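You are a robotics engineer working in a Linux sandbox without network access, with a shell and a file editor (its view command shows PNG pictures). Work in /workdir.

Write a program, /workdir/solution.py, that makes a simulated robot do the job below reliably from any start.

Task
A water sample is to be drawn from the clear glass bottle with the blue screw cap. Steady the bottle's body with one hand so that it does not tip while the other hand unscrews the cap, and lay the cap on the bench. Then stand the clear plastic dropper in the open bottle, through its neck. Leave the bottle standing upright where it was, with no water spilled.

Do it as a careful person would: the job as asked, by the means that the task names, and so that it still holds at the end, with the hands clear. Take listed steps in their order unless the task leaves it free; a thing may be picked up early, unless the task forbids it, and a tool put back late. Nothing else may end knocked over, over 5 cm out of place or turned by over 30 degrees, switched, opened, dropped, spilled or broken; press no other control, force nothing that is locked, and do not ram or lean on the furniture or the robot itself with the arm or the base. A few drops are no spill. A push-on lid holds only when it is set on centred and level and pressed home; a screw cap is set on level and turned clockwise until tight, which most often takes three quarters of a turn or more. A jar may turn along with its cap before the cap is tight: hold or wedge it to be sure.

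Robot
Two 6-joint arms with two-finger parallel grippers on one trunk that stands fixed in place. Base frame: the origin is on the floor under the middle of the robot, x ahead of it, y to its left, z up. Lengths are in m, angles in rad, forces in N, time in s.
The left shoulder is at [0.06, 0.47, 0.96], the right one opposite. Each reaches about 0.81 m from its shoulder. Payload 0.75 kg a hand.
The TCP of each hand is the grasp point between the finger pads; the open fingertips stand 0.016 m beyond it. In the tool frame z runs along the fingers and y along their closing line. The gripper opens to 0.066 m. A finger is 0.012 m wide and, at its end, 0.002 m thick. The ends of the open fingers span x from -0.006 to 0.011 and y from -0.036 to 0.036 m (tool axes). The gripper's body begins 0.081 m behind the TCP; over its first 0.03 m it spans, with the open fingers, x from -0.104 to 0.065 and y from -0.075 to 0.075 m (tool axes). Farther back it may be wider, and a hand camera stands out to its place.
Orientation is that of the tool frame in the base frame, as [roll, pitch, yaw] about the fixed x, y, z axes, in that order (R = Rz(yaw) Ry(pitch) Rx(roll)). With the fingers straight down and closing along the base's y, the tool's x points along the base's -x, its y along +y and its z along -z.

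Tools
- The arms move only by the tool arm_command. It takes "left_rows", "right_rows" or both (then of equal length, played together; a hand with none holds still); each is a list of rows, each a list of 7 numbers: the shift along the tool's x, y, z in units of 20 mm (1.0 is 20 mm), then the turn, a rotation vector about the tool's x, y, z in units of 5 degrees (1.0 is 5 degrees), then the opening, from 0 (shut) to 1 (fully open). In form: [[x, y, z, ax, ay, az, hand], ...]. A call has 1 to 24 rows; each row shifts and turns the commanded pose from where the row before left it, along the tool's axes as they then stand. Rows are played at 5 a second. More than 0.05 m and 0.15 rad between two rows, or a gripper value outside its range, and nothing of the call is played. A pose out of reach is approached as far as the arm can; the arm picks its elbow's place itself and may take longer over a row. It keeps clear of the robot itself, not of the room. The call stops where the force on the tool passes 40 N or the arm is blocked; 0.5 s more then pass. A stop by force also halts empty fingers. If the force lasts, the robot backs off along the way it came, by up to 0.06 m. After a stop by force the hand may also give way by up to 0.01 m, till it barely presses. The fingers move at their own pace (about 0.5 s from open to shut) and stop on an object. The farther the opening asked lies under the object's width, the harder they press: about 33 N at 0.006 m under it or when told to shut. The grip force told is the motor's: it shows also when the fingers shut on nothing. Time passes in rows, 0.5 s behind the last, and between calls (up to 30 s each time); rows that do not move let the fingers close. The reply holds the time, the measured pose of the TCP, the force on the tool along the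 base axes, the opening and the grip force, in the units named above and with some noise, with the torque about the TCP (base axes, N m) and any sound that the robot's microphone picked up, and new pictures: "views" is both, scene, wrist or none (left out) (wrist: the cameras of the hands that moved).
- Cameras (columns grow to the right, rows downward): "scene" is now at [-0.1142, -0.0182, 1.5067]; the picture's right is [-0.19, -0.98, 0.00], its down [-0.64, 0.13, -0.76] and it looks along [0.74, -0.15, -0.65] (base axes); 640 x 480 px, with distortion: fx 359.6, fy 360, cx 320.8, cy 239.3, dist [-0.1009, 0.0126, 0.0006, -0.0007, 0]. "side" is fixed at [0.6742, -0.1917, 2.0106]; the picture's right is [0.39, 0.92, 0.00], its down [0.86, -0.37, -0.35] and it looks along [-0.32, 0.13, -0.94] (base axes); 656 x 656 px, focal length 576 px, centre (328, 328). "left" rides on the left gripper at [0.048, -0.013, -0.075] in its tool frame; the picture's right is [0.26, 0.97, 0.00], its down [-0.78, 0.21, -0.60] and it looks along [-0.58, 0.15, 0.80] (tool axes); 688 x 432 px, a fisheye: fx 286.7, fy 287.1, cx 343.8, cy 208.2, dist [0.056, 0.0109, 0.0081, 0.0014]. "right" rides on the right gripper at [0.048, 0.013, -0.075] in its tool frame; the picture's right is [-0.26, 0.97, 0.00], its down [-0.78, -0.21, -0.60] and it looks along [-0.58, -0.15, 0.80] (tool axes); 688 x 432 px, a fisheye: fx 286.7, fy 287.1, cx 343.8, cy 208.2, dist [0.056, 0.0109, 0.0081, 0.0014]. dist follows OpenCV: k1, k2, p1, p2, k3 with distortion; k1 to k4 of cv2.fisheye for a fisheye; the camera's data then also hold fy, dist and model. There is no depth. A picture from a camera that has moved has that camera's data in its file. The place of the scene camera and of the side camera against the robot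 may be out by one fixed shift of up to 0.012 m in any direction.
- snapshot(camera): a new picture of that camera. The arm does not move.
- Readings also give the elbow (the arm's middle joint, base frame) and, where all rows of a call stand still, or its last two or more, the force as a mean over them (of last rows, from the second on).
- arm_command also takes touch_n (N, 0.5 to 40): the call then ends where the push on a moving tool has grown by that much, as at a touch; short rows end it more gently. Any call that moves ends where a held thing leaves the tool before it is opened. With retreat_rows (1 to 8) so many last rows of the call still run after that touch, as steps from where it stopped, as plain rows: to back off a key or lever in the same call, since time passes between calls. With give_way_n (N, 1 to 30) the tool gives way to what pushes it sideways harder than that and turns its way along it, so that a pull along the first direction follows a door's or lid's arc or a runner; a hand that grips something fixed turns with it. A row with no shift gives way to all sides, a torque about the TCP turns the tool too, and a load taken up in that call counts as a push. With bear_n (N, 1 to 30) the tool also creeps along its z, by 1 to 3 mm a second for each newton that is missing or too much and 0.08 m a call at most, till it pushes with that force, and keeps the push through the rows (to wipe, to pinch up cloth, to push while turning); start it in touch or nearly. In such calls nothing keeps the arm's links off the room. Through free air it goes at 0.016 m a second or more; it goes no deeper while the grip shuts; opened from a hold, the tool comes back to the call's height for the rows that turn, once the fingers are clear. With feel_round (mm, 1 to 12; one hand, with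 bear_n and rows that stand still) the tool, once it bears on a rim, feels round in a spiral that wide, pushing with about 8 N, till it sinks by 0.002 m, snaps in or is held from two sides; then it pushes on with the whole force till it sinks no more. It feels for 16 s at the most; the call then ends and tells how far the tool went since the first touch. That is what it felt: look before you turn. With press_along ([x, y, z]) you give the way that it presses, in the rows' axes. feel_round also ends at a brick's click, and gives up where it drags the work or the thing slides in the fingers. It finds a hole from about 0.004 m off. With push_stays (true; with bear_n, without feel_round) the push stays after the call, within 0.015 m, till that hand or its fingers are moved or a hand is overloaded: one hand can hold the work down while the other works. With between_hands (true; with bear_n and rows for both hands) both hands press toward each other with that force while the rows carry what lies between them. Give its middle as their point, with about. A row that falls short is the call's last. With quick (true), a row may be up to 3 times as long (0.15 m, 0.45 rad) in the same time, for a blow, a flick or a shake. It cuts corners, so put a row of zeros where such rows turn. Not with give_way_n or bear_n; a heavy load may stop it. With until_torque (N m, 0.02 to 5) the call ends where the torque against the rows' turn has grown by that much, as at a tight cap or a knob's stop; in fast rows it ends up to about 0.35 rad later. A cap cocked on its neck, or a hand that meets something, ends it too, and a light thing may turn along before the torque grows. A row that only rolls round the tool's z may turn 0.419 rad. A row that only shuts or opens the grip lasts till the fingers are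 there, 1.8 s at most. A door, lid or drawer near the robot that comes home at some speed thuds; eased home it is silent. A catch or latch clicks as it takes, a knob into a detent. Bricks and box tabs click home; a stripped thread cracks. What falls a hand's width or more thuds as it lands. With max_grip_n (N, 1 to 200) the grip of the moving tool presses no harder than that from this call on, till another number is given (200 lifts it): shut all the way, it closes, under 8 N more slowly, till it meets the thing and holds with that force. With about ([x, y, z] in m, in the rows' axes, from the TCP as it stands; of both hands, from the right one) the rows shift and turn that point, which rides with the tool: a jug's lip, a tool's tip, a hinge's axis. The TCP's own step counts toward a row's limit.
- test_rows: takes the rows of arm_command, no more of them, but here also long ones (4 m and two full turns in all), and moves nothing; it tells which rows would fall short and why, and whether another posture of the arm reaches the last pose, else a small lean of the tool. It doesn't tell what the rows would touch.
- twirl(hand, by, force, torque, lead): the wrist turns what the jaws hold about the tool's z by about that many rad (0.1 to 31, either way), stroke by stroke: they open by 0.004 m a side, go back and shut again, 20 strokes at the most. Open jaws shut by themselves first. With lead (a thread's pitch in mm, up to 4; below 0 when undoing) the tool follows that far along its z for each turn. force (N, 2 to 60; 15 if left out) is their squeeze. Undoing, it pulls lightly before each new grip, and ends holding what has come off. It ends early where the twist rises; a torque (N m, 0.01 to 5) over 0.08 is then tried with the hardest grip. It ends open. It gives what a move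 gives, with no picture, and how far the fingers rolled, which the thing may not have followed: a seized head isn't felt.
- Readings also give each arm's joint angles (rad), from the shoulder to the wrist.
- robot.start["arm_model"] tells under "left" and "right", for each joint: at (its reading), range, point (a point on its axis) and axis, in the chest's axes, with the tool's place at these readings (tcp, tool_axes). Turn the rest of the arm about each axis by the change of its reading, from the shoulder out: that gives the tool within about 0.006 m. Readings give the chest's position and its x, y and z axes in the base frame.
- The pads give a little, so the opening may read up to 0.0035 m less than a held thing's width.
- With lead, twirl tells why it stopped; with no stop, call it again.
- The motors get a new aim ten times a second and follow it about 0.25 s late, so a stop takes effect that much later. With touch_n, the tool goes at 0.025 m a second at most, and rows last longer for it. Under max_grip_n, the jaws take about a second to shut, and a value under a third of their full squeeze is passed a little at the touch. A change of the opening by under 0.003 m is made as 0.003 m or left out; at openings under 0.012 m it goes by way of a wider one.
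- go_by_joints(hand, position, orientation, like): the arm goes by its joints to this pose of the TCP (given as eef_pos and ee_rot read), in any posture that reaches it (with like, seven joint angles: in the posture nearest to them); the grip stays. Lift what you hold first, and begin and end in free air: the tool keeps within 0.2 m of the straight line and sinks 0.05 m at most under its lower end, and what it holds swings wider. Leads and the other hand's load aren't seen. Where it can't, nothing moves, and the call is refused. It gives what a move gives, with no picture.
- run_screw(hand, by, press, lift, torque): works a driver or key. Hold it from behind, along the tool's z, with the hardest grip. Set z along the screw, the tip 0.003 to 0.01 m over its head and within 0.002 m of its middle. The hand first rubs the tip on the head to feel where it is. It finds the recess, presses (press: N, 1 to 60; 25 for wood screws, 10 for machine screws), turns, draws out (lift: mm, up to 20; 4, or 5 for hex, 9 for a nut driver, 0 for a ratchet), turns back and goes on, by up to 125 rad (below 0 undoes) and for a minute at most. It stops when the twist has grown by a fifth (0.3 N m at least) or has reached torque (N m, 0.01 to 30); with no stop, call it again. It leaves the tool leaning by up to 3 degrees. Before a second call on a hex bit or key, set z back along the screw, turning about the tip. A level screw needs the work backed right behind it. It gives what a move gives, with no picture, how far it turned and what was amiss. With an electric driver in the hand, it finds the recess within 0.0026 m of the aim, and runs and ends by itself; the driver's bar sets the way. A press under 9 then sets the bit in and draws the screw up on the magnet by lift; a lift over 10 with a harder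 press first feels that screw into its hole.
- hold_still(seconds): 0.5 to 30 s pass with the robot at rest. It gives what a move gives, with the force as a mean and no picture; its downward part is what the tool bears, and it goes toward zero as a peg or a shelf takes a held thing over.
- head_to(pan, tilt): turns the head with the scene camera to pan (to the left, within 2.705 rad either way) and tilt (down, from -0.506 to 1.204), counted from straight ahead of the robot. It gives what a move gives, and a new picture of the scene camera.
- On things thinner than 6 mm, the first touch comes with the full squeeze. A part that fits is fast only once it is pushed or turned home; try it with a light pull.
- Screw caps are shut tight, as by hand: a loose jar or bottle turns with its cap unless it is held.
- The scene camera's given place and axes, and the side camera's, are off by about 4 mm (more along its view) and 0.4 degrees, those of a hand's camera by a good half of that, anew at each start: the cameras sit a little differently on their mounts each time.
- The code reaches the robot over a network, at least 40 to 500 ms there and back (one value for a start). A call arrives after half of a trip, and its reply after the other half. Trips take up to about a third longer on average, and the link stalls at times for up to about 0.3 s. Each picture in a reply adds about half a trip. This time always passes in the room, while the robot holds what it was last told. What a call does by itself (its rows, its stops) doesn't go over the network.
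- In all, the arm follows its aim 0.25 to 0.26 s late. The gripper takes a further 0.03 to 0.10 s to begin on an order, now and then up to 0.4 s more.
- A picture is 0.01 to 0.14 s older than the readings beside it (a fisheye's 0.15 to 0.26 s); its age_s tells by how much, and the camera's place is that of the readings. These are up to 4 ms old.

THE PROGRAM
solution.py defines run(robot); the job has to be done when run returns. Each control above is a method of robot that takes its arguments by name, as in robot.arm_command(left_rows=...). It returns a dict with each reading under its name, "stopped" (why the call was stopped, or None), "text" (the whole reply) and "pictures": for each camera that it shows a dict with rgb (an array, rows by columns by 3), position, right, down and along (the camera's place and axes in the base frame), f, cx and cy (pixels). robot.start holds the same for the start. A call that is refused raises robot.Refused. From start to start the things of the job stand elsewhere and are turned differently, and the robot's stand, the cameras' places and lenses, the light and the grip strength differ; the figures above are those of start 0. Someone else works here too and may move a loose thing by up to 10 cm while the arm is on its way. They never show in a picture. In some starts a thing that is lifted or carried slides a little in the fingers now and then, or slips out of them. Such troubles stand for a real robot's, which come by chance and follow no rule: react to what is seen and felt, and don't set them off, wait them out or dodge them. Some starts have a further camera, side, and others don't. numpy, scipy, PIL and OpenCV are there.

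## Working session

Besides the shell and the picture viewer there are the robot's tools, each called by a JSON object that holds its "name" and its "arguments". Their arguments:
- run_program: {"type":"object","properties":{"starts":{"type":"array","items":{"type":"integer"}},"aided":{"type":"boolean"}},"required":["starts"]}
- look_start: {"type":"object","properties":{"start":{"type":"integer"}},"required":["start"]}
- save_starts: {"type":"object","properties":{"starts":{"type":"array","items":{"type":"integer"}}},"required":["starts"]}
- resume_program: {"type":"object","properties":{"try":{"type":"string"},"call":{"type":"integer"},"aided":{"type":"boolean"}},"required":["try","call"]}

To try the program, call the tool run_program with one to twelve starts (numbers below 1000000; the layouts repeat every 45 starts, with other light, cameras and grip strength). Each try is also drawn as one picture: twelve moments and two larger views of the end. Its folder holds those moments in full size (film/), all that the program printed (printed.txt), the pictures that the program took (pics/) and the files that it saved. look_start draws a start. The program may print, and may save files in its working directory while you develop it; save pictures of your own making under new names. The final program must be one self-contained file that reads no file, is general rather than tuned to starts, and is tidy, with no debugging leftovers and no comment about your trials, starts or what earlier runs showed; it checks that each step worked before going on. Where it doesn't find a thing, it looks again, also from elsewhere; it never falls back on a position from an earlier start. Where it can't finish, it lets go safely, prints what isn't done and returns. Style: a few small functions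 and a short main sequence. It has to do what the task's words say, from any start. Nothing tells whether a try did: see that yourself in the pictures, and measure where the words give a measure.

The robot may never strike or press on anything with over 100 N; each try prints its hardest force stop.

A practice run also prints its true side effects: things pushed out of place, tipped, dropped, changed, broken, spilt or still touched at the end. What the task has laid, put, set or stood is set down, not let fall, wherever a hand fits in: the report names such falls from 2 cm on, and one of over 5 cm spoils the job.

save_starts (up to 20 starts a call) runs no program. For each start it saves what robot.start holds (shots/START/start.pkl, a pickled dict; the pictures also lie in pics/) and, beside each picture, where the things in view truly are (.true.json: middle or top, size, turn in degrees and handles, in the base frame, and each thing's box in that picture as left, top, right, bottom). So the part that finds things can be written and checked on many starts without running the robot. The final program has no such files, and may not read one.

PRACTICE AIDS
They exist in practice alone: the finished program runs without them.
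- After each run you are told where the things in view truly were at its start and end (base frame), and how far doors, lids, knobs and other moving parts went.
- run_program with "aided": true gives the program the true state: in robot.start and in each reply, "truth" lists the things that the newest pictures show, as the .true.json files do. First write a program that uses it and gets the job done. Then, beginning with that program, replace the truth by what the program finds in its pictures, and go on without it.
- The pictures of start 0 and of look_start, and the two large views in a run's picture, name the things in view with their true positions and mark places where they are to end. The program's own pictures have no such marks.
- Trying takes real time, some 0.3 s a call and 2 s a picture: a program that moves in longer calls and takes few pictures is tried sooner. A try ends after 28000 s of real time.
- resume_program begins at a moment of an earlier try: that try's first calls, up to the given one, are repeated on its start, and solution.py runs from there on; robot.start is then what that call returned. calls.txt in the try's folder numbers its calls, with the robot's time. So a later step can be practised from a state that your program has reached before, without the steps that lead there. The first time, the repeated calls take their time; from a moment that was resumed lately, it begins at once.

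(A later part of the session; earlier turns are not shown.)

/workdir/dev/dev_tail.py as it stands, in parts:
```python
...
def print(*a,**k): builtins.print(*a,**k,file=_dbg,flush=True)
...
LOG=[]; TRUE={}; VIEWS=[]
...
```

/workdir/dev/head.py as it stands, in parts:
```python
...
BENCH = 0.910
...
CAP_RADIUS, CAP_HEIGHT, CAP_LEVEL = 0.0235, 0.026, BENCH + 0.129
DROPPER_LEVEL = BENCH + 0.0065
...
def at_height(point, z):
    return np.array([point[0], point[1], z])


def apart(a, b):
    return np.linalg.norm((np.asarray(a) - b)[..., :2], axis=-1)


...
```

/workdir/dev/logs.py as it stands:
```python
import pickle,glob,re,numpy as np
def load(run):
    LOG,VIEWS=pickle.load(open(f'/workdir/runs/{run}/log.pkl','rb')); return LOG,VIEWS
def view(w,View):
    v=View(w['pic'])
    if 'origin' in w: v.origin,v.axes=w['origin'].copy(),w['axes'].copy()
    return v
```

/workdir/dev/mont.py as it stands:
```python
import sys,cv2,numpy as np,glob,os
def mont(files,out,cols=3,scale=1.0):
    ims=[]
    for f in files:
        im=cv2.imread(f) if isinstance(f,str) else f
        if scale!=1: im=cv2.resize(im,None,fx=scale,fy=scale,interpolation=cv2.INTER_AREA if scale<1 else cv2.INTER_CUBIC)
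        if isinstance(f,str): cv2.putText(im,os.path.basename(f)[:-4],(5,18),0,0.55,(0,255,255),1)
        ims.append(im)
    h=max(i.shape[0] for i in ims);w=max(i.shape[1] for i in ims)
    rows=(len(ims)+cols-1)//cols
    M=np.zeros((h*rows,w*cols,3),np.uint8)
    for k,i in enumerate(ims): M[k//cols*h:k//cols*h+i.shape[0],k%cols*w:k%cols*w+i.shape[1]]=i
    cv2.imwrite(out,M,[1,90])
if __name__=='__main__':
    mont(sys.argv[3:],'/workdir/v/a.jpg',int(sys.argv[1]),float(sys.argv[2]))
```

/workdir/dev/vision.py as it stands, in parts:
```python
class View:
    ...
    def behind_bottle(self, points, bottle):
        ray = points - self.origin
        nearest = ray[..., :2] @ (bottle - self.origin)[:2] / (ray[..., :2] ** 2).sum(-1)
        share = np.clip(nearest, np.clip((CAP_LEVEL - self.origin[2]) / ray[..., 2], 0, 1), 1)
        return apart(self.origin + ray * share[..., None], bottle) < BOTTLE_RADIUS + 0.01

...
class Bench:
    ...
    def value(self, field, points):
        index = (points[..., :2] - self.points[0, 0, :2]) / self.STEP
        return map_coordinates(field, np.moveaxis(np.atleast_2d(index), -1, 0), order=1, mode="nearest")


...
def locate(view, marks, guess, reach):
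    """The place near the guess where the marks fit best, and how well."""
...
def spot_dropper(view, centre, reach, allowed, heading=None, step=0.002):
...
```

```bash
cd /workdir && cat runs/014_start5/dbg.txt | cut -c1-200 | head -150; cat dev/show.py
```

```text
   bottle score 0.68 [ 0.603 -0.111  1.039]
   dropper score 0.50
[2]   dropper (array([0.44 , 0.096, 0.916]), 120) dropper [0.428, 0.096, 0.917] yaw 117.0 tilt 0;
[ 0.42  -0.16   1.039] right left
[3] r travel [ 0.463 -0.204  1.111]  w 0.066 F [ 1 -1  7] b [ -1 -17   2  10 -11   5] t 9.7
      dq [  1.  17.  -2. -10.  11.  -5.]
   bottle score 0.70 [ 0.599 -0.105  1.038]
[4]   bottle [ 0.599 -0.105  1.039] mount [ 1.065 -0.95   1.766] shift 1.0 twist [-0.7 -3.3  0.8] lab bottle [0.581, -0.107, 0.978] yaw -24.0 tilt 0;
[5] r mv [ 0.515 -0.161  1.099] err [-0.8  0.6 -1.3] [ 0.1  0.2 -0.3] w 0.066 F [-11  -9  -2] b [ -4 -17  -1  15  -9  -9] t 12.6
   bottle score 0.61 [ 0.598 -0.107  1.039]
[6]   bottle [ 0.598 -0.107  1.039] mount [ 2.058 -1.629  2.157] shift 1.5 twist [-0.7 -3.   1. ] lab bottle [0.581, -0.107, 0.978] yaw -24.0 tilt 0;
[8] r mv [ 0.548 -0.14   1.029] err [-0.2  0.6  2.6] [ 0.4 -0.1 -0.1] w 0.066 F [  0  -1 -10] b [  0 -18  -3  -2  -2   5] t 17.3
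   bottle score 0.66 [ 0.586 -0.112  1.039]
[9]   bottle [ 0.597 -0.105  1.039] mount [ 2.058 -1.629  2.157] shift 1.5 twist [-1.8 -3.1  2.7] lab bottle [0.581, -0.107, 0.978] yaw -24.0 tilt 0;
[10] r mv [ 0.594 -0.109  1.026] err [ 1.  -0.9  0. ] [-0.3  0.1  0.1] w 0.066 F [-14  -8   0] b [  3 -17   0  12 -11  -4] t 20.6
[11]   r grip 0.066 -> 0.066
[12] r mv [ 0.593 -0.109  1.003] err [-0.1 -0.4  0.4] [-0.3 -0.3 -0.2] w 0.066 F [2 0 6] b [  3 -17   0  12 -11  -4] t 24.9
[13]   r grip 0.000 -> 0.0654
[14]      ~~ lab bottle [0.581, -0.107, 0.978] -> [0.449, -0.149, 0.979] -20.0 1
[14]      ~~ cap [0.581, -0.107, 1.039] -> [0.45, -0.15, 1.039] -20.0 1
[15]      ~~ lab bottle [0.449, -0.149, 0.979] -> [0.403, -0.163, 0.981] -18.0 1
[15]      ~~ cap [0.45, -0.15, 1.039] -> [0.404, -0.164, 1.042] -18.0 1
[15] r mv [ 0.415 -0.165  1.004] err [-1.  -1.4 -1.4] [-0.5  0.3 -0.4] w 0.0654 F [ 11   8 -10] b [  3 -17   0  12 -11  -4] t 34.7
[16]   r grip 0.066 -> 0.066
[17] r mv [ 0.414 -0.165  1.036] err [-1.5 -0.5  6. ] [ 0.9 -0.7 -0.1] w 0.066 F [  0   1 -11] b [ 0 -6 -4  2  3  1] t 38.1
[18] r mv [ 0.375 -0.203  1.033] err [ 1.  -2.1  3.2] [ 0.3 -0.2  0.1] w 0.066 F [ 9  8 -7] b [ 12   3  -3  15  -2 -15] t 40.8
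[19] r mv [ 0.328 -0.235  1.124] err [-1.5  6.1 -5.7] [-0.3  0.9  1.1] w 0.066 F [-6 -5 -8] b [  3 -13  -4  -5   2   2] t 43.8
[20] r travel [ 0.312 -0.477  1.161]  w 0.066 F [ -9   2 -11] b [  8 -14  -1  -3   1   5] t 48.4
      dq [-5.  1. -3. -2.  1. -4.]
[21] l travel [ 0.336 -0.014  1.106]  w 0.066 F [-7 15 -6] b [  3 -17 -10 -13  -2   5] t 53.1
      dq [-3. 17. 10. 13.  2. -5.]
   bottle score 0.74 [ 0.423 -0.159  1.041]
[22]   bottle [ 0.423 -0.159  1.039] mount [-2.147  3.432 -0.284] shift -2.0 twist [ 1.2 -6.5 -2.6] lab bottle [0.402, -0.163, 0.978] yaw -18.0 tilt 0;
[24] l mv [ 0.376 -0.072  1.097] err [ 0.2 -0.9 -3.5] [ 0.3  0.4 -0.1] w 0.066 F [ 13 -23   7] b [  5 -33  13  -8 -17   0] t 57.2
   bottle score 0.76 [ 0.42  -0.154  1.04 ]
[25]   bottle [ 0.42  -0.154  1.039] mount [-2.147  3.432 -0.284] shift -3.0 twist [ 1.1 -6.3 -2.3] lab bottle [0.402, -0.163, 0.978] yaw -18.0 tilt 0;
[27] l mv [ 0.392 -0.101  1.028] err [ 0.6 -0.1  1.6] [-0.4 -0.4  0.3] w 0.066 F [-8 15  1] b [  0 -19   2  12  -9 -15] t 61.8
   bottle score 0.66 [ 0.421 -0.15   1.042]
[28]   bottle [ 0.422 -0.153  1.039] mount [-1.889  2.756 -0.761] shift -3.0 twist [ 0.9 -6.6 -3.1] lab bottle [0.402, -0.163, 0.978] yaw -18.0 tilt 0;
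[30] l mv [ 0.42  -0.149  1.027] err [-0.5 -1.1  1.5] [-0.1 -0.2 -0.2] w 0.066 F [-3  4 -7] b [  2 -21  -1   5  -6  -8] t 66.2
[31]   l grip 0.066 -> 0.066
[32] l mv [ 0.42  -0.149  1.011] err [ 0.1 -0.6  8. ] [-0.8  0.1 -0.3] w 0.066 F [-1 -4  9] b [  2 -21  -1   5  -6  -8] t 70.6
[33]   l grip 0.000 -> 0.0651
[34] r travel [ 0.369 -0.199  1.129]  w 0.066 F [-12 -11 -10] b [  5 -14  -4  -1  -1   4] t 75.7
      dq [ 3. -0.  3. -2.  2.  2.]
   bottle score 0.77 [ 0.414 -0.168  1.036]
[35]   bottle [ 0.414 -0.168  1.039] mount [ 2.058 -1.629  2.157] shift 5.0 twist [-0.4 -2.8 -0. ] lab bottle [0.402, -0.162, 0.978] yaw -18.0 tilt 0;
[38] r mv [ 0.413 -0.169  1.085] err [-1.  -0.6  0.3] [-0.1 -0.2 -0.1] w 0.066 F [17 14  7] b [  1 -13 -10   6   6   6] t 86.1
   bottle score 0.75 [ 0.41  -0.168  1.044]
[39]   bottle [ 0.41  -0.168  1.039] mount [ 2.058 -1.629  2.157] shift 0.5 twist [-0.5 -2.1  0.3] lab bottle [0.403, -0.162, 0.978] yaw -18.0 tilt 0;
[40] r mv [ 0.41  -0.168  1.046] err [ 0.2 -0.1 -0.3] [-0.2  0.4 -0.2] w 0.066 F [17 14  7] b [  2 -19  -2   4  -3   3] t 88.5
[41]   r grip 0.000 -> 0.0446
[43]   r grip 0.058 -> 0.0586
[45]   r grip 0.000 -> 0.0446
[47]   r grip 0.058 -> 0.0573
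[49]   r grip 0.000 -> 0.0453
[51]   r grip 0.058 -> 0.0583
[53]   r grip 0.000 -> 0.0459
[55]      ~~ cap [0.402, -0.163, 1.044] -> [0.402, -0.162, 1.058] 122.0 1
[55] r mv [ 0.41  -0.168  1.067] err [ 0.6  0.8 -0.2] [-0.  -0.2  0.2] w 0.0459 F [-15 -14 -10] b [  2 -19  -2   4  -3   3] t 121.6
[56]      ~~ cap [0.402, -0.162, 1.058] -> [0.403, -0.161, 1.088] 122.0 1
[56] r mv [ 0.411 -0.167  1.097] err [ 0.6  0.7 -0.2] [ 0.1 -0.  -0.1] w 0.0459 F [-15 -16 -12] b [  2 -22   2   4  -3   0] t 123.6
[57]      ~~ cap [0.403, -0.161, 1.088] -> [0.317, -0.238, 1.113] 128.0 1
[57] r mv [ 0.324 -0.243  1.121] err [-3.1 -3.3  3.8] [ 0.6 -0.4  0.2] w 0.0459 F [11 10  8] b [  6   0 -11   1   2   6] t 126.4
[58]   l grip 0.066 -> 0.066
[59] l mv [ 0.422 -0.15   1.022] err [ 1.8 -1.  -8.3] [ 0.5  0.3 -0.2] w 0.066 F [ 1 -1 -9] b [ -1 -37   5 -15  -5  15] t 129.8
[60] l mv [ 0.394 -0.1    1.034] err [0.2 0.8 3.8] [-0.1  0.   0.1] w 0.066 F [ 11 -18  -4] b [ -1 -30   5 -11 -12  12] t 132.6
[61] l mv [ 0.358 -0.049  1.134] err [-6.3 -1.6  3.9] [-0.7  0.1 -0.8] w 0.066 F [-10  17  -9] b [  6 -19  -3   1  -4   6] t 135.5
[62] l travel [0.321 0.474 1.16 ]  w 0.066 F [11 -1  8] b [-5 -3 -5  9 -1 -4] t 140.3
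      dq [ 11. -15.   1.  -8.  -3.  10.]
[63]      ~~ cap [0.316, -0.239, 1.113] -> [0.324, -0.053, 1.083] 143.0 0
[63] r mv [ 0.334 -0.061  1.092] err [ 0.7  4.2 -7.8] [-0.6  0.2  0.1] w 0.0459 F [-15 -22 -14] b [  1 -23   2   3   1   5] t 143.5
[64]      ~~ cap [0.324, -0.053, 1.083] -> [0.342, -0.035, 0.96] 144.0 1
[65] r mv [ 0.349 -0.039  0.969] err [-0.7  1.3 -1.4] [-0.2 -0.   0.1] w 0.0459 F [-10 -16  -4] b [  2 -26   1   5  -2   3] t 147.6
[66]      ~~ cap [0.34, -0.031, 0.96] -> [0.339, -0.033, 0.933] 144.0 1
[66] r mv [ 0.349 -0.041  0.942] err [-1.2 -0.8 -0.3] [ 0.1 -0.   0.1] w 0.0459 F [3 5 6] b [  1 -20 -12   5   5   5] t 149.4
[67] r mv [ 0.35 -0.04  0.94] err [ 0.  -0.   1.8] [ 0.  -0.1 -0.1] w 0.0459 F [-11 -15  -2] b [  1 -20 -12   5   5   5] t 150.8
[68] r mv [ 0.35  -0.04   0.937] err [ 0.2 -0.4  1.4] [ 0.1  0.1 -0.1] w 0.0459 F [-1  1  5] b [  1 -20 -12   5   5   5] t 152.2
[69] r mv [ 0.35  -0.04   0.935] err [ 0.2 -0.   1.9] [0.1 0.1 0. ] w 0.0459 F [2 3 6] b [  1 -20 -12   5   5   5] t 153.4
[70] r mv [ 0.35  -0.04   0.932] err [-0.2  0.1  1.9] [0.1 0.1 0. ] w 0.0459 F [3 3 5] b [  1 -20 -12   5   5   5] t 154.7
[71] r mv [ 0.35  -0.04   0.932] err [-0.1  0.2  4.2] [ 0.1 -0.   0. ] w 0.0459 F [ 8  9 16] b [  1 -20 -12   5   5   5] t 155.8
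[73]   r grip 0.070 -> 0.0657
[74] r mv [ 0.351 -0.039  0.97 ] err [ 0.5  0.8 -0.1] [ 0.1 -0.  -0.1] w 0.0657 F [ 0  0 -8] b [  1 -23  -7   5   5   2] t 161.3
[75] r mv [ 0.332 -0.065  1.101] err [-1.4 -0.1  0.7] [ 0.1 -0.   0. ] w 0.0657 F [-13 -22 -14] b [  1 -15 -19   5  11   1] t 164.1
[76]   r grip 0.066 -> 0.0657
[77] r travel [ 0.304 -0.471  1.167]  w 0.0657 F [ 8 -1  9] b [ 8  4 -6 -6  5  8] t 169.7
      dq [ -7. -19. -13.  10.   6.  -7.]
   bottle score 0.58 [ 0.415 -0.168  1.043]
[79] r travel [ 0.287 -0.277  1.113]  w 0.0657 F [ 1 -1  7] b [  7 -10 -12  -5   3   6] t 177.0
      dq [ 1. 14.  6. -1.  2.  2.]
   bottle score 0.41 [ 0.413 -0.162  1.039]
[80]   bottle [ 0.413 -0.162  1.039] mount [ 2.058 -1.629  2.157] shift 0.5 twist [ 0.1 -2.9  0.5] lab bottle [0.403, -0.162, 0.978] yaw -17.0 tilt 0;
[82] r mv [ 0.337 -0.23   1.105] err [-0.6 -2.2  5.3] [ 0.9 -0.8 -0. ] w 0.0657 F [7 9 6] b [  7   5  -9 -10   0  15] t 181.2
   bottle score 0.43 [ 0.414 -0.164  1.038]
[83]   bottle [ 0.414 -0.164  1.039] mount [ 2.058 -1.629  2.157] shift 1.0 twist [-0.1 -3.   0.7] lab bottle [0.403, -0.162, 0.978] yaw -17.0 tilt 0;
[85] r mv [ 0.369 -0.205  1.033] err [-0.  -1.9  7.4] [ 0.4 -0.7 -0.5] w 0.0657 F [ 9  6 -8] b [ 5 -1 -5 -3 -3  3] t 185.8
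[88] r mv [ 0.409 -0.167  1.03 ] err [-1.3  0.8  4.1] [ 0.2 -0.4  0.5] w 0.0657 F [ -1   2 -11] b [  7  -9  -6  14   3 -13] t 190.6
[89]   r grip 0.066 -> 0.0657
[90] r mv [ 0.412 -0.166  1.008] err [2.  1.2 5.1] [ 0.6 -0.9 -0.2] w 0.066 F [-1 -1 12] b [  7  -9  -6  14   3 -13] t 195.3
[91]   r grip 0.000 -> 0.0657
[92]      ~~ lab bottle [0.403, -0.162, 0.978] -> [0.531, -0.12, 0.979] -23.0 1
[93]      ~~ lab bottle [0.531, -0.12, 0.979] -> [0.583, -0.104, 0.979] -24.0 2
[93] r mv [ 0.593 -0.107  1.01 ] err [-0.1  1.6 -1.2] [ 0.3  0.3 -0. ] w 0.0657 F [-15  -8   4] b [  7  -9  -6  14   3 -13] t 205.3
[94]   r grip 0.066 -> 0.066
[95] r mv [ 0.594 -0.107  1.011] err [  1.4  -0.2 -19.2] [-0.7  1.7 -0.3] w 0.066 F [  1   0 -14] b [  7 -36  -9   4   1 -12] t 208.9
[96]      ~~ lab bottle [0.583, -0.105, 0.98] -> [0.538, -0.136, 1.001] -24.0 1
[96] r mv [ 0.547 -0.14   1.032] err [-0.8 -0.3  2.2] [-0.2 -0.1  0.1] w 0.066 F [13 11 -8] b [  7 -29 -10   9  -6 -12] t 211.7
[97]      ~~ lab bottle [0.538, -0.136, 1.001] -> [0.478, -0.175, 0.978] -26.0 0
[97] r mv [ 0.495 -0.173  1.138] err [-4.7  1.2  8.4] [ 0.9 -0.9  0.4] w 0.066 F [-11  -7  -7] b [  2 -10 -18   4   4 -10] t 214.6
[98] r travel [ 0.311 -0.474  1.159]  w 0.066 F [-1  0  2] b [ 15 -10 -18 -10   6  13] t 219.2
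      dq [-17.  -0.   1.  14.  -3. -23.]
   bottle score 0.40 [ 0.496 -0.182  1.039]
   dropper score 0.50
[100]   dropper (array([0.438, 0.1  , 0.916]), 120) dropper [0.428, 0.096, 0.917] yaw 117.0 tilt 0;
pick inf left (-0.064, 0.0, 0, 0)
fetch left (-0.055, 0.25, 0, 3.141592653589793)
[101] l travel [0.38  0.156 1.095]  w 0.066 F [-12  14  -8] b [  1 -18   1   1  -8   2] t 229.3
      dq [-6. 15. -6.  9.  7. -7.]
   dropper score 0.72
[102]   dropper (array([0.442, 0.108, 0.916]), 117) dropper [0.428, 0.096, 0.917] yaw 117.0 tilt 0;
[103] l travel [0.418 0.11  1.095]  w 0.066 F [-16  15 -12] b [ -1 -19  -4   4   3   1] t 233.2
      dq [  2.   0.   5.  -3. -11.   2.]
[104] l mv [0.458 0.074 0.983] err [-1.1 -0.6 -0.8] [0.1 0.2 0.1] w 0.066 F [-17  16  -4] b [  1 -20  -4   4   1   4] t 236.2
   dropper score 0.39
[105]   dropper (array([0.446, 0.102, 0.916]), 118) dropper [0.428, 0.096, 0.917] yaw 117.0 tilt 0;
[106]   l grip 0.036 -> 0.036
[109] l mv [0.47  0.056 0.936] err [-1.2  0.6 -2.1] [0.5 0.1 0. ] w 0.036 F [ 13 -13  -3] b [ -1 -33   0   0  -4   4] t 243.4
[110] l mv [0.47  0.054 0.935] err [-1.  -1.1  1.7] [-0.1  0.   0. ] w 0.036 F [ 22 -20   3] b [ -1 -33   0   0  -4   4] t 244.6
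[111] l mv [0.469 0.055 0.932] err [-1.7 -0.9  0.4] [-0.1  0.1  0. ] w 0.036 F [ 7 -8  6] b [ -1 -33   0   0  -4   4] t 246.0
[112] l mv [0.469 0.055 0.929] err [-1.5 -0.2 -0. ] [-0.1  0.1  0. ] w 0.036 F [ 3 -4  4] b [ -1 -33   0   0  -4   4] t 247.3
[113] l mv [0.471 0.054 0.929] err [ 0.6 -1.7  2.8] [-0.5 -0.3  0. ] w 0.036 F [ 4 -2  4] b [ -1 -33   0   0  -4   4] t 248.6
[115]   l grip 0.000 -> 0.0118
[116]      ~~ dropper [0.428, 0.096, 0.917] -> [0.426, 0.097, 0.959] 117.0 2
[116] l mv [0.47  0.055 0.97 ] err [-1.2 -0.3  3.9] [-0.4 -0.   0. ] w 0.0118 F [-18  18  -6] b [  0 -25  -2   4  -5   6] t 253.4
lay (array([0.416, 0.102, 0.916]), np.float64(1.6594885173533083))
[117]      ~~ dropper [0.426, 0.097, 0.959] -> [0.4, 0.112, 0.973] 94.0 2
[117] l mv [0.42  0.064 0.983] err [ 0.5 -0.3 -0.7] [ 0.2 -0.2 -0. ] w 0.0118 F [ 19 -17   2] b [  1 -28   2  -1  -5   7] t 255.8
[118]      ~~ dropper [0.4, 0.112, 0.973] -> [0.401, 0.099, 0.929] 93.0 1
[120] l mv [0.42  0.049 0.938] err [-0.7 -0.7  0.5] [ 0.1  0.1 -0.3] w 0.0118 F [  8 -10  -1] b [  1 -21  -2   3  -7   5] t 260.9
[121] l mv [0.421 0.049 0.934] err [ 0.4 -0.8  0.5] [-0.2 -0.3 -0.3] w 0.0118 F [ 17 -18   2] b [  1 -21  -2   3  -7   5] t 262.1
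[122] l mv [0.421 0.049 0.931] err [ 0.3 -0.8 -0.3] [-0.1 -0.1 -0.1] w 0.0118 F [ 1 -1  6] b [  1 -21  -2   3  -7   5] t 263.5
[123] l mv [0.42  0.049 0.928] err [-0.4 -0.2 -0.8] [-0.1 -0.   0. ] w 0.0118 F [ 3 -3  6] b [  1 -21  -2   3  -7   5] t 264.7
[124] l mv [0.421 0.049 0.928] err [-0.  -0.6  1.6] [-0.3 -0.2  0.1] w 0.0118 F [ 5 -5 12] b [  1 -21  -2   3  -7   5] t 265.9
[126]   l grip 0.036 -> 0.0357
[127] l mv [0.42  0.064 0.98 ] err [ 1.1 -0.7 -3.9] [-0.3 -0.  -0.1] w 0.0357 F [ 0  0 -8] b [ -1 -24 -11   7   7  -2] t 271.1
[128] l mv [0.375 0.103 1.099] err [-0.5  0.1  3.7] [ 0.1 -0.1 -0. ] w 0.0357 F [ 2  0 -8] b [  1 -27   7   4  -7   2] t 274.1
[129]   l grip 0.066 -> 0.0657
[130] l travel [0.314 0.476 1.158]  w 0.0657 F [12 -1  9] b [ -8   0 -10  10   5  -7] t 279.6
      dq [  9. -27.  17.  -6. -12.   9.]
   dropper score 0.54
import sys
from logs import *
from mont import mont
import cv2
cols,scale=int(sys.argv[1]),float(sys.argv[2]); ims=[]
for a in sys.argv[3:]:
    run,ns=a.split(':'); LOG,V=load(run)
    for n in ns.split(','):
        w=[w for w in V if w['n']==int(n)][0] if n[0]!='v' else V[int(n[1:])]
        im=np.ascontiguousarray(w['pic']['rgb'][:,:,::-1]); cv2.putText(im,f"{run} {w['n']} {w['cam']}",(5,18),0,0.6,(0,255,255),2); ims.append(im)
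mont(ims,'../v/a.jpg',cols,scale)
```

```bash
cd /workdir && grep -h "STOP" runs/*/dbg.txt | sed 's/^\[[0-9]*\] //' | sed 's/[0-9.]\+/N/g' | sort | uniq -c | sort -rn | head -20; grep -l "left the" runs/*/dbg.txt; grep -h "SOUND" runs/*/dbg.txt | sed 's/^\[[0-9]*\] //' | sed 's/[0-9.]\+/N/g'| sort | uniq -c; cat dev/logs.py; sed -n 1,60p dev/t32.py
```

```text
      3 STOP arm_command stopped in row N (right hand): the force on the tool passed its limit at N N (the reading
      1 STOP arm_command stopped in row N (left hand): the force on the tool passed its limit at N N (the readings
import pickle,glob,re,numpy as np
def load(run):
    LOG,VIEWS=pickle.load(open(f'/workdir/runs/{run}/log.pkl','rb')); return LOG,VIEWS
def view(w,View):
    v=View(w['pic'])
    if 'origin' in w: v.origin,v.axes=w['origin'].copy(),w['axes'].copy()
    return v
exec(''.join(open(f).read() for f in 'head.py vision.py motion.py plan.py'.split()))
from logs import *
import sys
for run in sys.argv[1:]:
    LOG,V=load(run); V=[w for w in V if 'pose' in w][-6:-3]; o=[]
    for w in V:
        v=view(w,View); b=at_height(w['known']['lab bottle']['centre'],CAP_LEVEL); c,s=locate(v,open_marks,b,0.03)
        o.append('z %.2f s %.2f %s'%(w['pose'][0][2],s,paled_rim(v,c)))
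    print(run,' | '.join(o))
```

```bash
cd /workdir/dev && cat > t40.py <<'EOF'
from logs import *
import re,collections,os
C=collections.Counter()
for d in sorted(glob.glob('/workdir/runs/*/log.pkl')):
    run=d.split('/')[-2]
    try: LOG,V=load(run)
    except Exception as e: continue
    for i,(t,k,r) in enumerate(LOG):
        if r.get('stopped'):
            s=re.sub(r'[0-9.]+','N',r['stopped']); C[s]+=1
            if 'left the' in s or 'held' in s: print(run,i,r['text'][:600])
for s,n in C.most_common(): print(n,s)
EOF
python3 t40.py; grep -rl "left the tool\|leaves the tool" /workdir/runs/*/*.txt | head
```

```text
/workdir/runs/009_start3/printed.txtTraceback (most recent call last):
  File "/workdir/dev/t40.py", line 8, in <module>
    for i,(t,k,r) in enumerate(LOG):
          ^^^^^^^
ValueError: too many values to unpack (expected 3)
```

```bash
cd /workdir/dev && grep -n "left the tool\|leaves the tool" /workdir/runs/009_start3/printed.txt | cut -c1-400; sed -i 's/for i,(t,k,r) in enumerate(LOG):/for i,e in enumerate(LOG):\n        r=e[-1]/' t40.py && python3 t40.py
```

```text
25:[29] STOP arm_command stopped in row 6 (left hand): the held thing left the tool; the commanded pose is now the Traceback (most recent call last):
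  File "/workdir/dev/t40.py", line 10, in <module>
    if r.get('stopped'):
       ^^^^^
AttributeError: 'str' object has no attribute 'get'
```

```bash
cd /workdir/dev && cat > t41.py <<'EOF'
exec(''.join(open(f).read() for f in 'head.py vision.py motion.py plan.py'.split()))
from logs import *
import sys
for run in sys.argv[1:]:
    LOG,V=load(run); S=[w for w in V if w['cam']=='scene']
    v0=View(S[0]['pic']); b,s=locate(v0,capped_marks,np.array([0.5,0,CAP_LEVEL]),[0.26,0.38]); b=at_height(b,CAP_LEVEL); bench=Bench(v0,b)
    w=S[-1]; v=View(w['pic']); c,s1=locate(v,open_marks,np.array([0.5,0,CAP_LEVEL]),[0.26,0.38])
    k,s2=locate(v,cap_marks,np.array([0.45,0,BENCH+0.013]),[0.25,0.4])
    print(run,'capped',b.round(3),'%.2f'%s,'end',c.round(3),'%.2f'%s1,'true d',(np.subtract(w['known']['lab bottle']['centre'],S[0]['known']['lab bottle']['centre'])).round(3),'cap',k.round(3),'%.2f'%s2,w['known']['cap']['centre'])
    spot_dropper(v,np.array([0.45,0,DROPPER_LEVEL]),[0.2,0.36],lambda p:bench.value(bench.bare,p)&~v.behind_bottle(p,c))
EOF
python3 t41.py 014_start6 014_start8 014_start9 014_start12 014_start14 014_start15 014_start16 013_start7 013_start13; grep -h -A1 "bottle score" ../runs/014*/dbg.txt | grep "dropper score" | sort | uniq -c
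```

```text
014_start6 capped [ 0.516 -0.038  1.039] 0.69 end [ 0.507 -0.027  1.037] 0.50 true d [-0.01   0.013  0.   ] cap [0.504 0.216 0.923] 0.88 [0.482, 0.214, 0.923]
   dropper score 0.26
014_start8 capped [0.536 0.082 1.039] 0.78 end [0.53  0.075 1.036] 0.50 true d [-0.007 -0.006  0.   ] cap [ 0.526 -0.222  0.922] 0.86 [0.512, -0.227, 0.923]
   dropper score 0.38
014_start9 capped [ 0.61  -0.126  1.039] 0.76 end [ 0.603 -0.122  1.038] 0.44 true d [-0.005  0.004  0.   ] cap [0.423 0.226 0.923] 0.87 [0.405, 0.214, 0.923]
   dropper score 0.22
014_start12 capped [ 0.499 -0.22   1.039] 0.72 end [0.434 0.185 1.04 ] 0.37 true d [-0.009  0.004  0.   ] cap [0.452 0.186 0.922] 0.88 [0.437, 0.182, 0.923]
   dropper score 0.37
014_start14 capped [ 0.43  -0.116  1.039] 0.79 end [ 0.411 -0.12   1.037] 0.57 true d [-0.02  -0.003  0.   ] cap [ 0.514 -0.176  0.924] 0.77 [0.518, -0.181, 0.923]
   dropper score 0.33
014_start15 capped [ 0.44  -0.047  1.039] 0.78 end [ 0.424 -0.054  1.036] 0.51 true d [-0.019 -0.007  0.   ] cap [ 0.488 -0.154  0.922] 0.85 [0.48, -0.164, 0.923]
   dropper score 0.26
014_start16 capped [ 0.578 -0.056  1.039] 0.72 end [ 0.57  -0.066  1.039] 0.38 true d [-0.01  -0.008  0.   ] cap [ 0.543 -0.195  0.922] 0.89 [0.53, -0.201, 0.923]
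   dropper score 0.29
013_start7 capped [ 0.407 -0.     1.039] 0.80 end [ 0.404 -0.002  1.039] 0.55 true d [-0.002 -0.001  0.   ] cap [0.388 0.203 0.922] 0.86 [0.383, 0.207, 0.923]
   dropper score 0.52
013_start13 capped [0.528 0.037 1.039] 0.78 end [0.52  0.028 1.036] 0.57 true d [-0.009 -0.007  0.   ] cap [ 0.482 -0.15   0.922] 0.88 [0.469, -0.15, 0.923]
   dropper score 0.25
      4    dropper score 0.47
      1    dropper score 0.48
      1    dropper score 0.49
      3    dropper score 0.50
      1    dropper score 0.51
      1    dropper score 0.52
      1    dropper score 0.53
      7    dropper score 0.54
      1    dropper score 0.55
      1    dropper score 0.56
      3    dropper score 0.57
      1    dropper score 0.65
      1    dropper score 0.66
      1    dropper score 0.67
```

```bash
cd /workdir/dev && cat > t42.py <<'EOF'
exec(''.join(open(f).read() for f in 'head.py vision.py motion.py plan.py'.split()))
from logs import *
import sys
rng=np.random.default_rng(0)
for d in sorted(glob.glob('/workdir/runs/01[134]*/log.pkl')):
    run=d.split('/')[-2]
    LOG,V=load(run); S=[w for w in V if w['cam']=='scene']; o=[]; nul=[]
    for w in S:
        k=w['known']; b=k['lab bottle']
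        if k['cap']['centre'][2]>1 or b['tilt']>5: continue
        v=View(w['pic']); t=at_height(b['centre'],CAP_LEVEL); c,s=locate(v,open_marks,t,0.05)
        o.append('%.2f%s(%d,%d)'%(s,'*' if k['dropper']['centre'][2]>0.95 else '',*((c-t)[:2]*1e3)))
        if len(o)==1:
            for _ in range(6):
                g=np.array([rng.uniform(.35,.6),rng.uniform(-.25,.25),CAP_LEVEL])
                if apart(g,t)>0.1: nul.append(round(locate(v,open_marks,g,0.05)[1],2))
    print(run,' '.join(o),'null',max(nul,default=0))
EOF
python3 t42.py
```

```text
Traceback (most recent call last):
  File "/workdir/dev/t42.py", line 10, in <module>
    if k['cap']['centre'][2]>1 or b['tilt']>5: continue
       ~^^^^^^^
KeyError: 'cap'
```

```bash
cd /workdir/dev && sed -i "s/if k\['cap'\]\['centre'\]\[2\]>1 or/if 'cap' not in k or 'dropper' not in k or k['cap']['centre'][2]>1 or/; s/k=w\['known'\]; b=k\['lab bottle'\]/k=w['known']; b=k.get('lab bottle')/" t42.py && python3 t42.py
```

```text
011_start0  null 0
011_start1 0.58(12,2) 0.58(14,2) 0.51*(13,2) null 0.25
011_start10  null 0
011_start11  null 0
011_start2  null 0
011_start3 0.56(9,3) 0.56(9,3) 0.53*(11,3) null 0.15
011_start4 0.66(9,4) 0.65(9,4) 0.66(9,4) 0.66(9,4) 0.62*(9,4) null 0.26
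011_start5  null 0
011_start6  null 0
011_start7  null 0
011_start8  null 0
011_start9  null 0
013_start0  null 0
013_start10  null 0
013_start11  null 0
013_start12  null 0
013_start13 0.60(16,4) 0.61(17,4) 0.59(16,4) 0.60(16,4) 0.57*(17,4) null 0.25
013_start14  null 0
013_start2  null 0
013_start5  null 0
013_start6  null 0
013_start7 0.59(7,-8) 0.59(7,-8) 0.56*(7,-8) null 0.28
013_start8  null 0
013_start9  null 0
014_start0  null 0
014_start10 0.55(2,5) 0.54(0,5) 0.55(2,5) 0.54(2,5) 0.55(2,5) 0.53(2,5) null 0.16
014_start11  null 0
014_start12 0.43(15,-4) 0.44(15,-4) 0.38*(18,-5) null 0.37
014_start14 0.61(1,0) 0.61(1,0) 0.57*(1,0) null 0.28
014_start15 0.54(8,10) 0.54(8,10) 0.54(8,10) 0.54(8,10) 0.51*(11,10) null 0.25
014_start16 0.31(13,9) 0.31(7,11) 0.39(10,7) 0.40(13,7) 0.39(10,7) 0.38*(14,7) null 0.26
014_start2  null 0
014_start5 0.57(14,-6) 0.40(19,-7) 0.39(19,-7) 0.41(19,-7) 0.40(18,-7) 0.40(18,-7) 0.39(19,-7) 0.40(19,-7) null 0.14
014_start6 0.54(24,-4) 0.54(20,-3) 0.50*(23,-4) null 0.14
014_start8 0.53(14,7) 0.53(16,7) 0.50*(15,7) null 0.15
014_start9 0.49(30,2) 0.48(30,2) 0.44*(30,2) null 0.24
```

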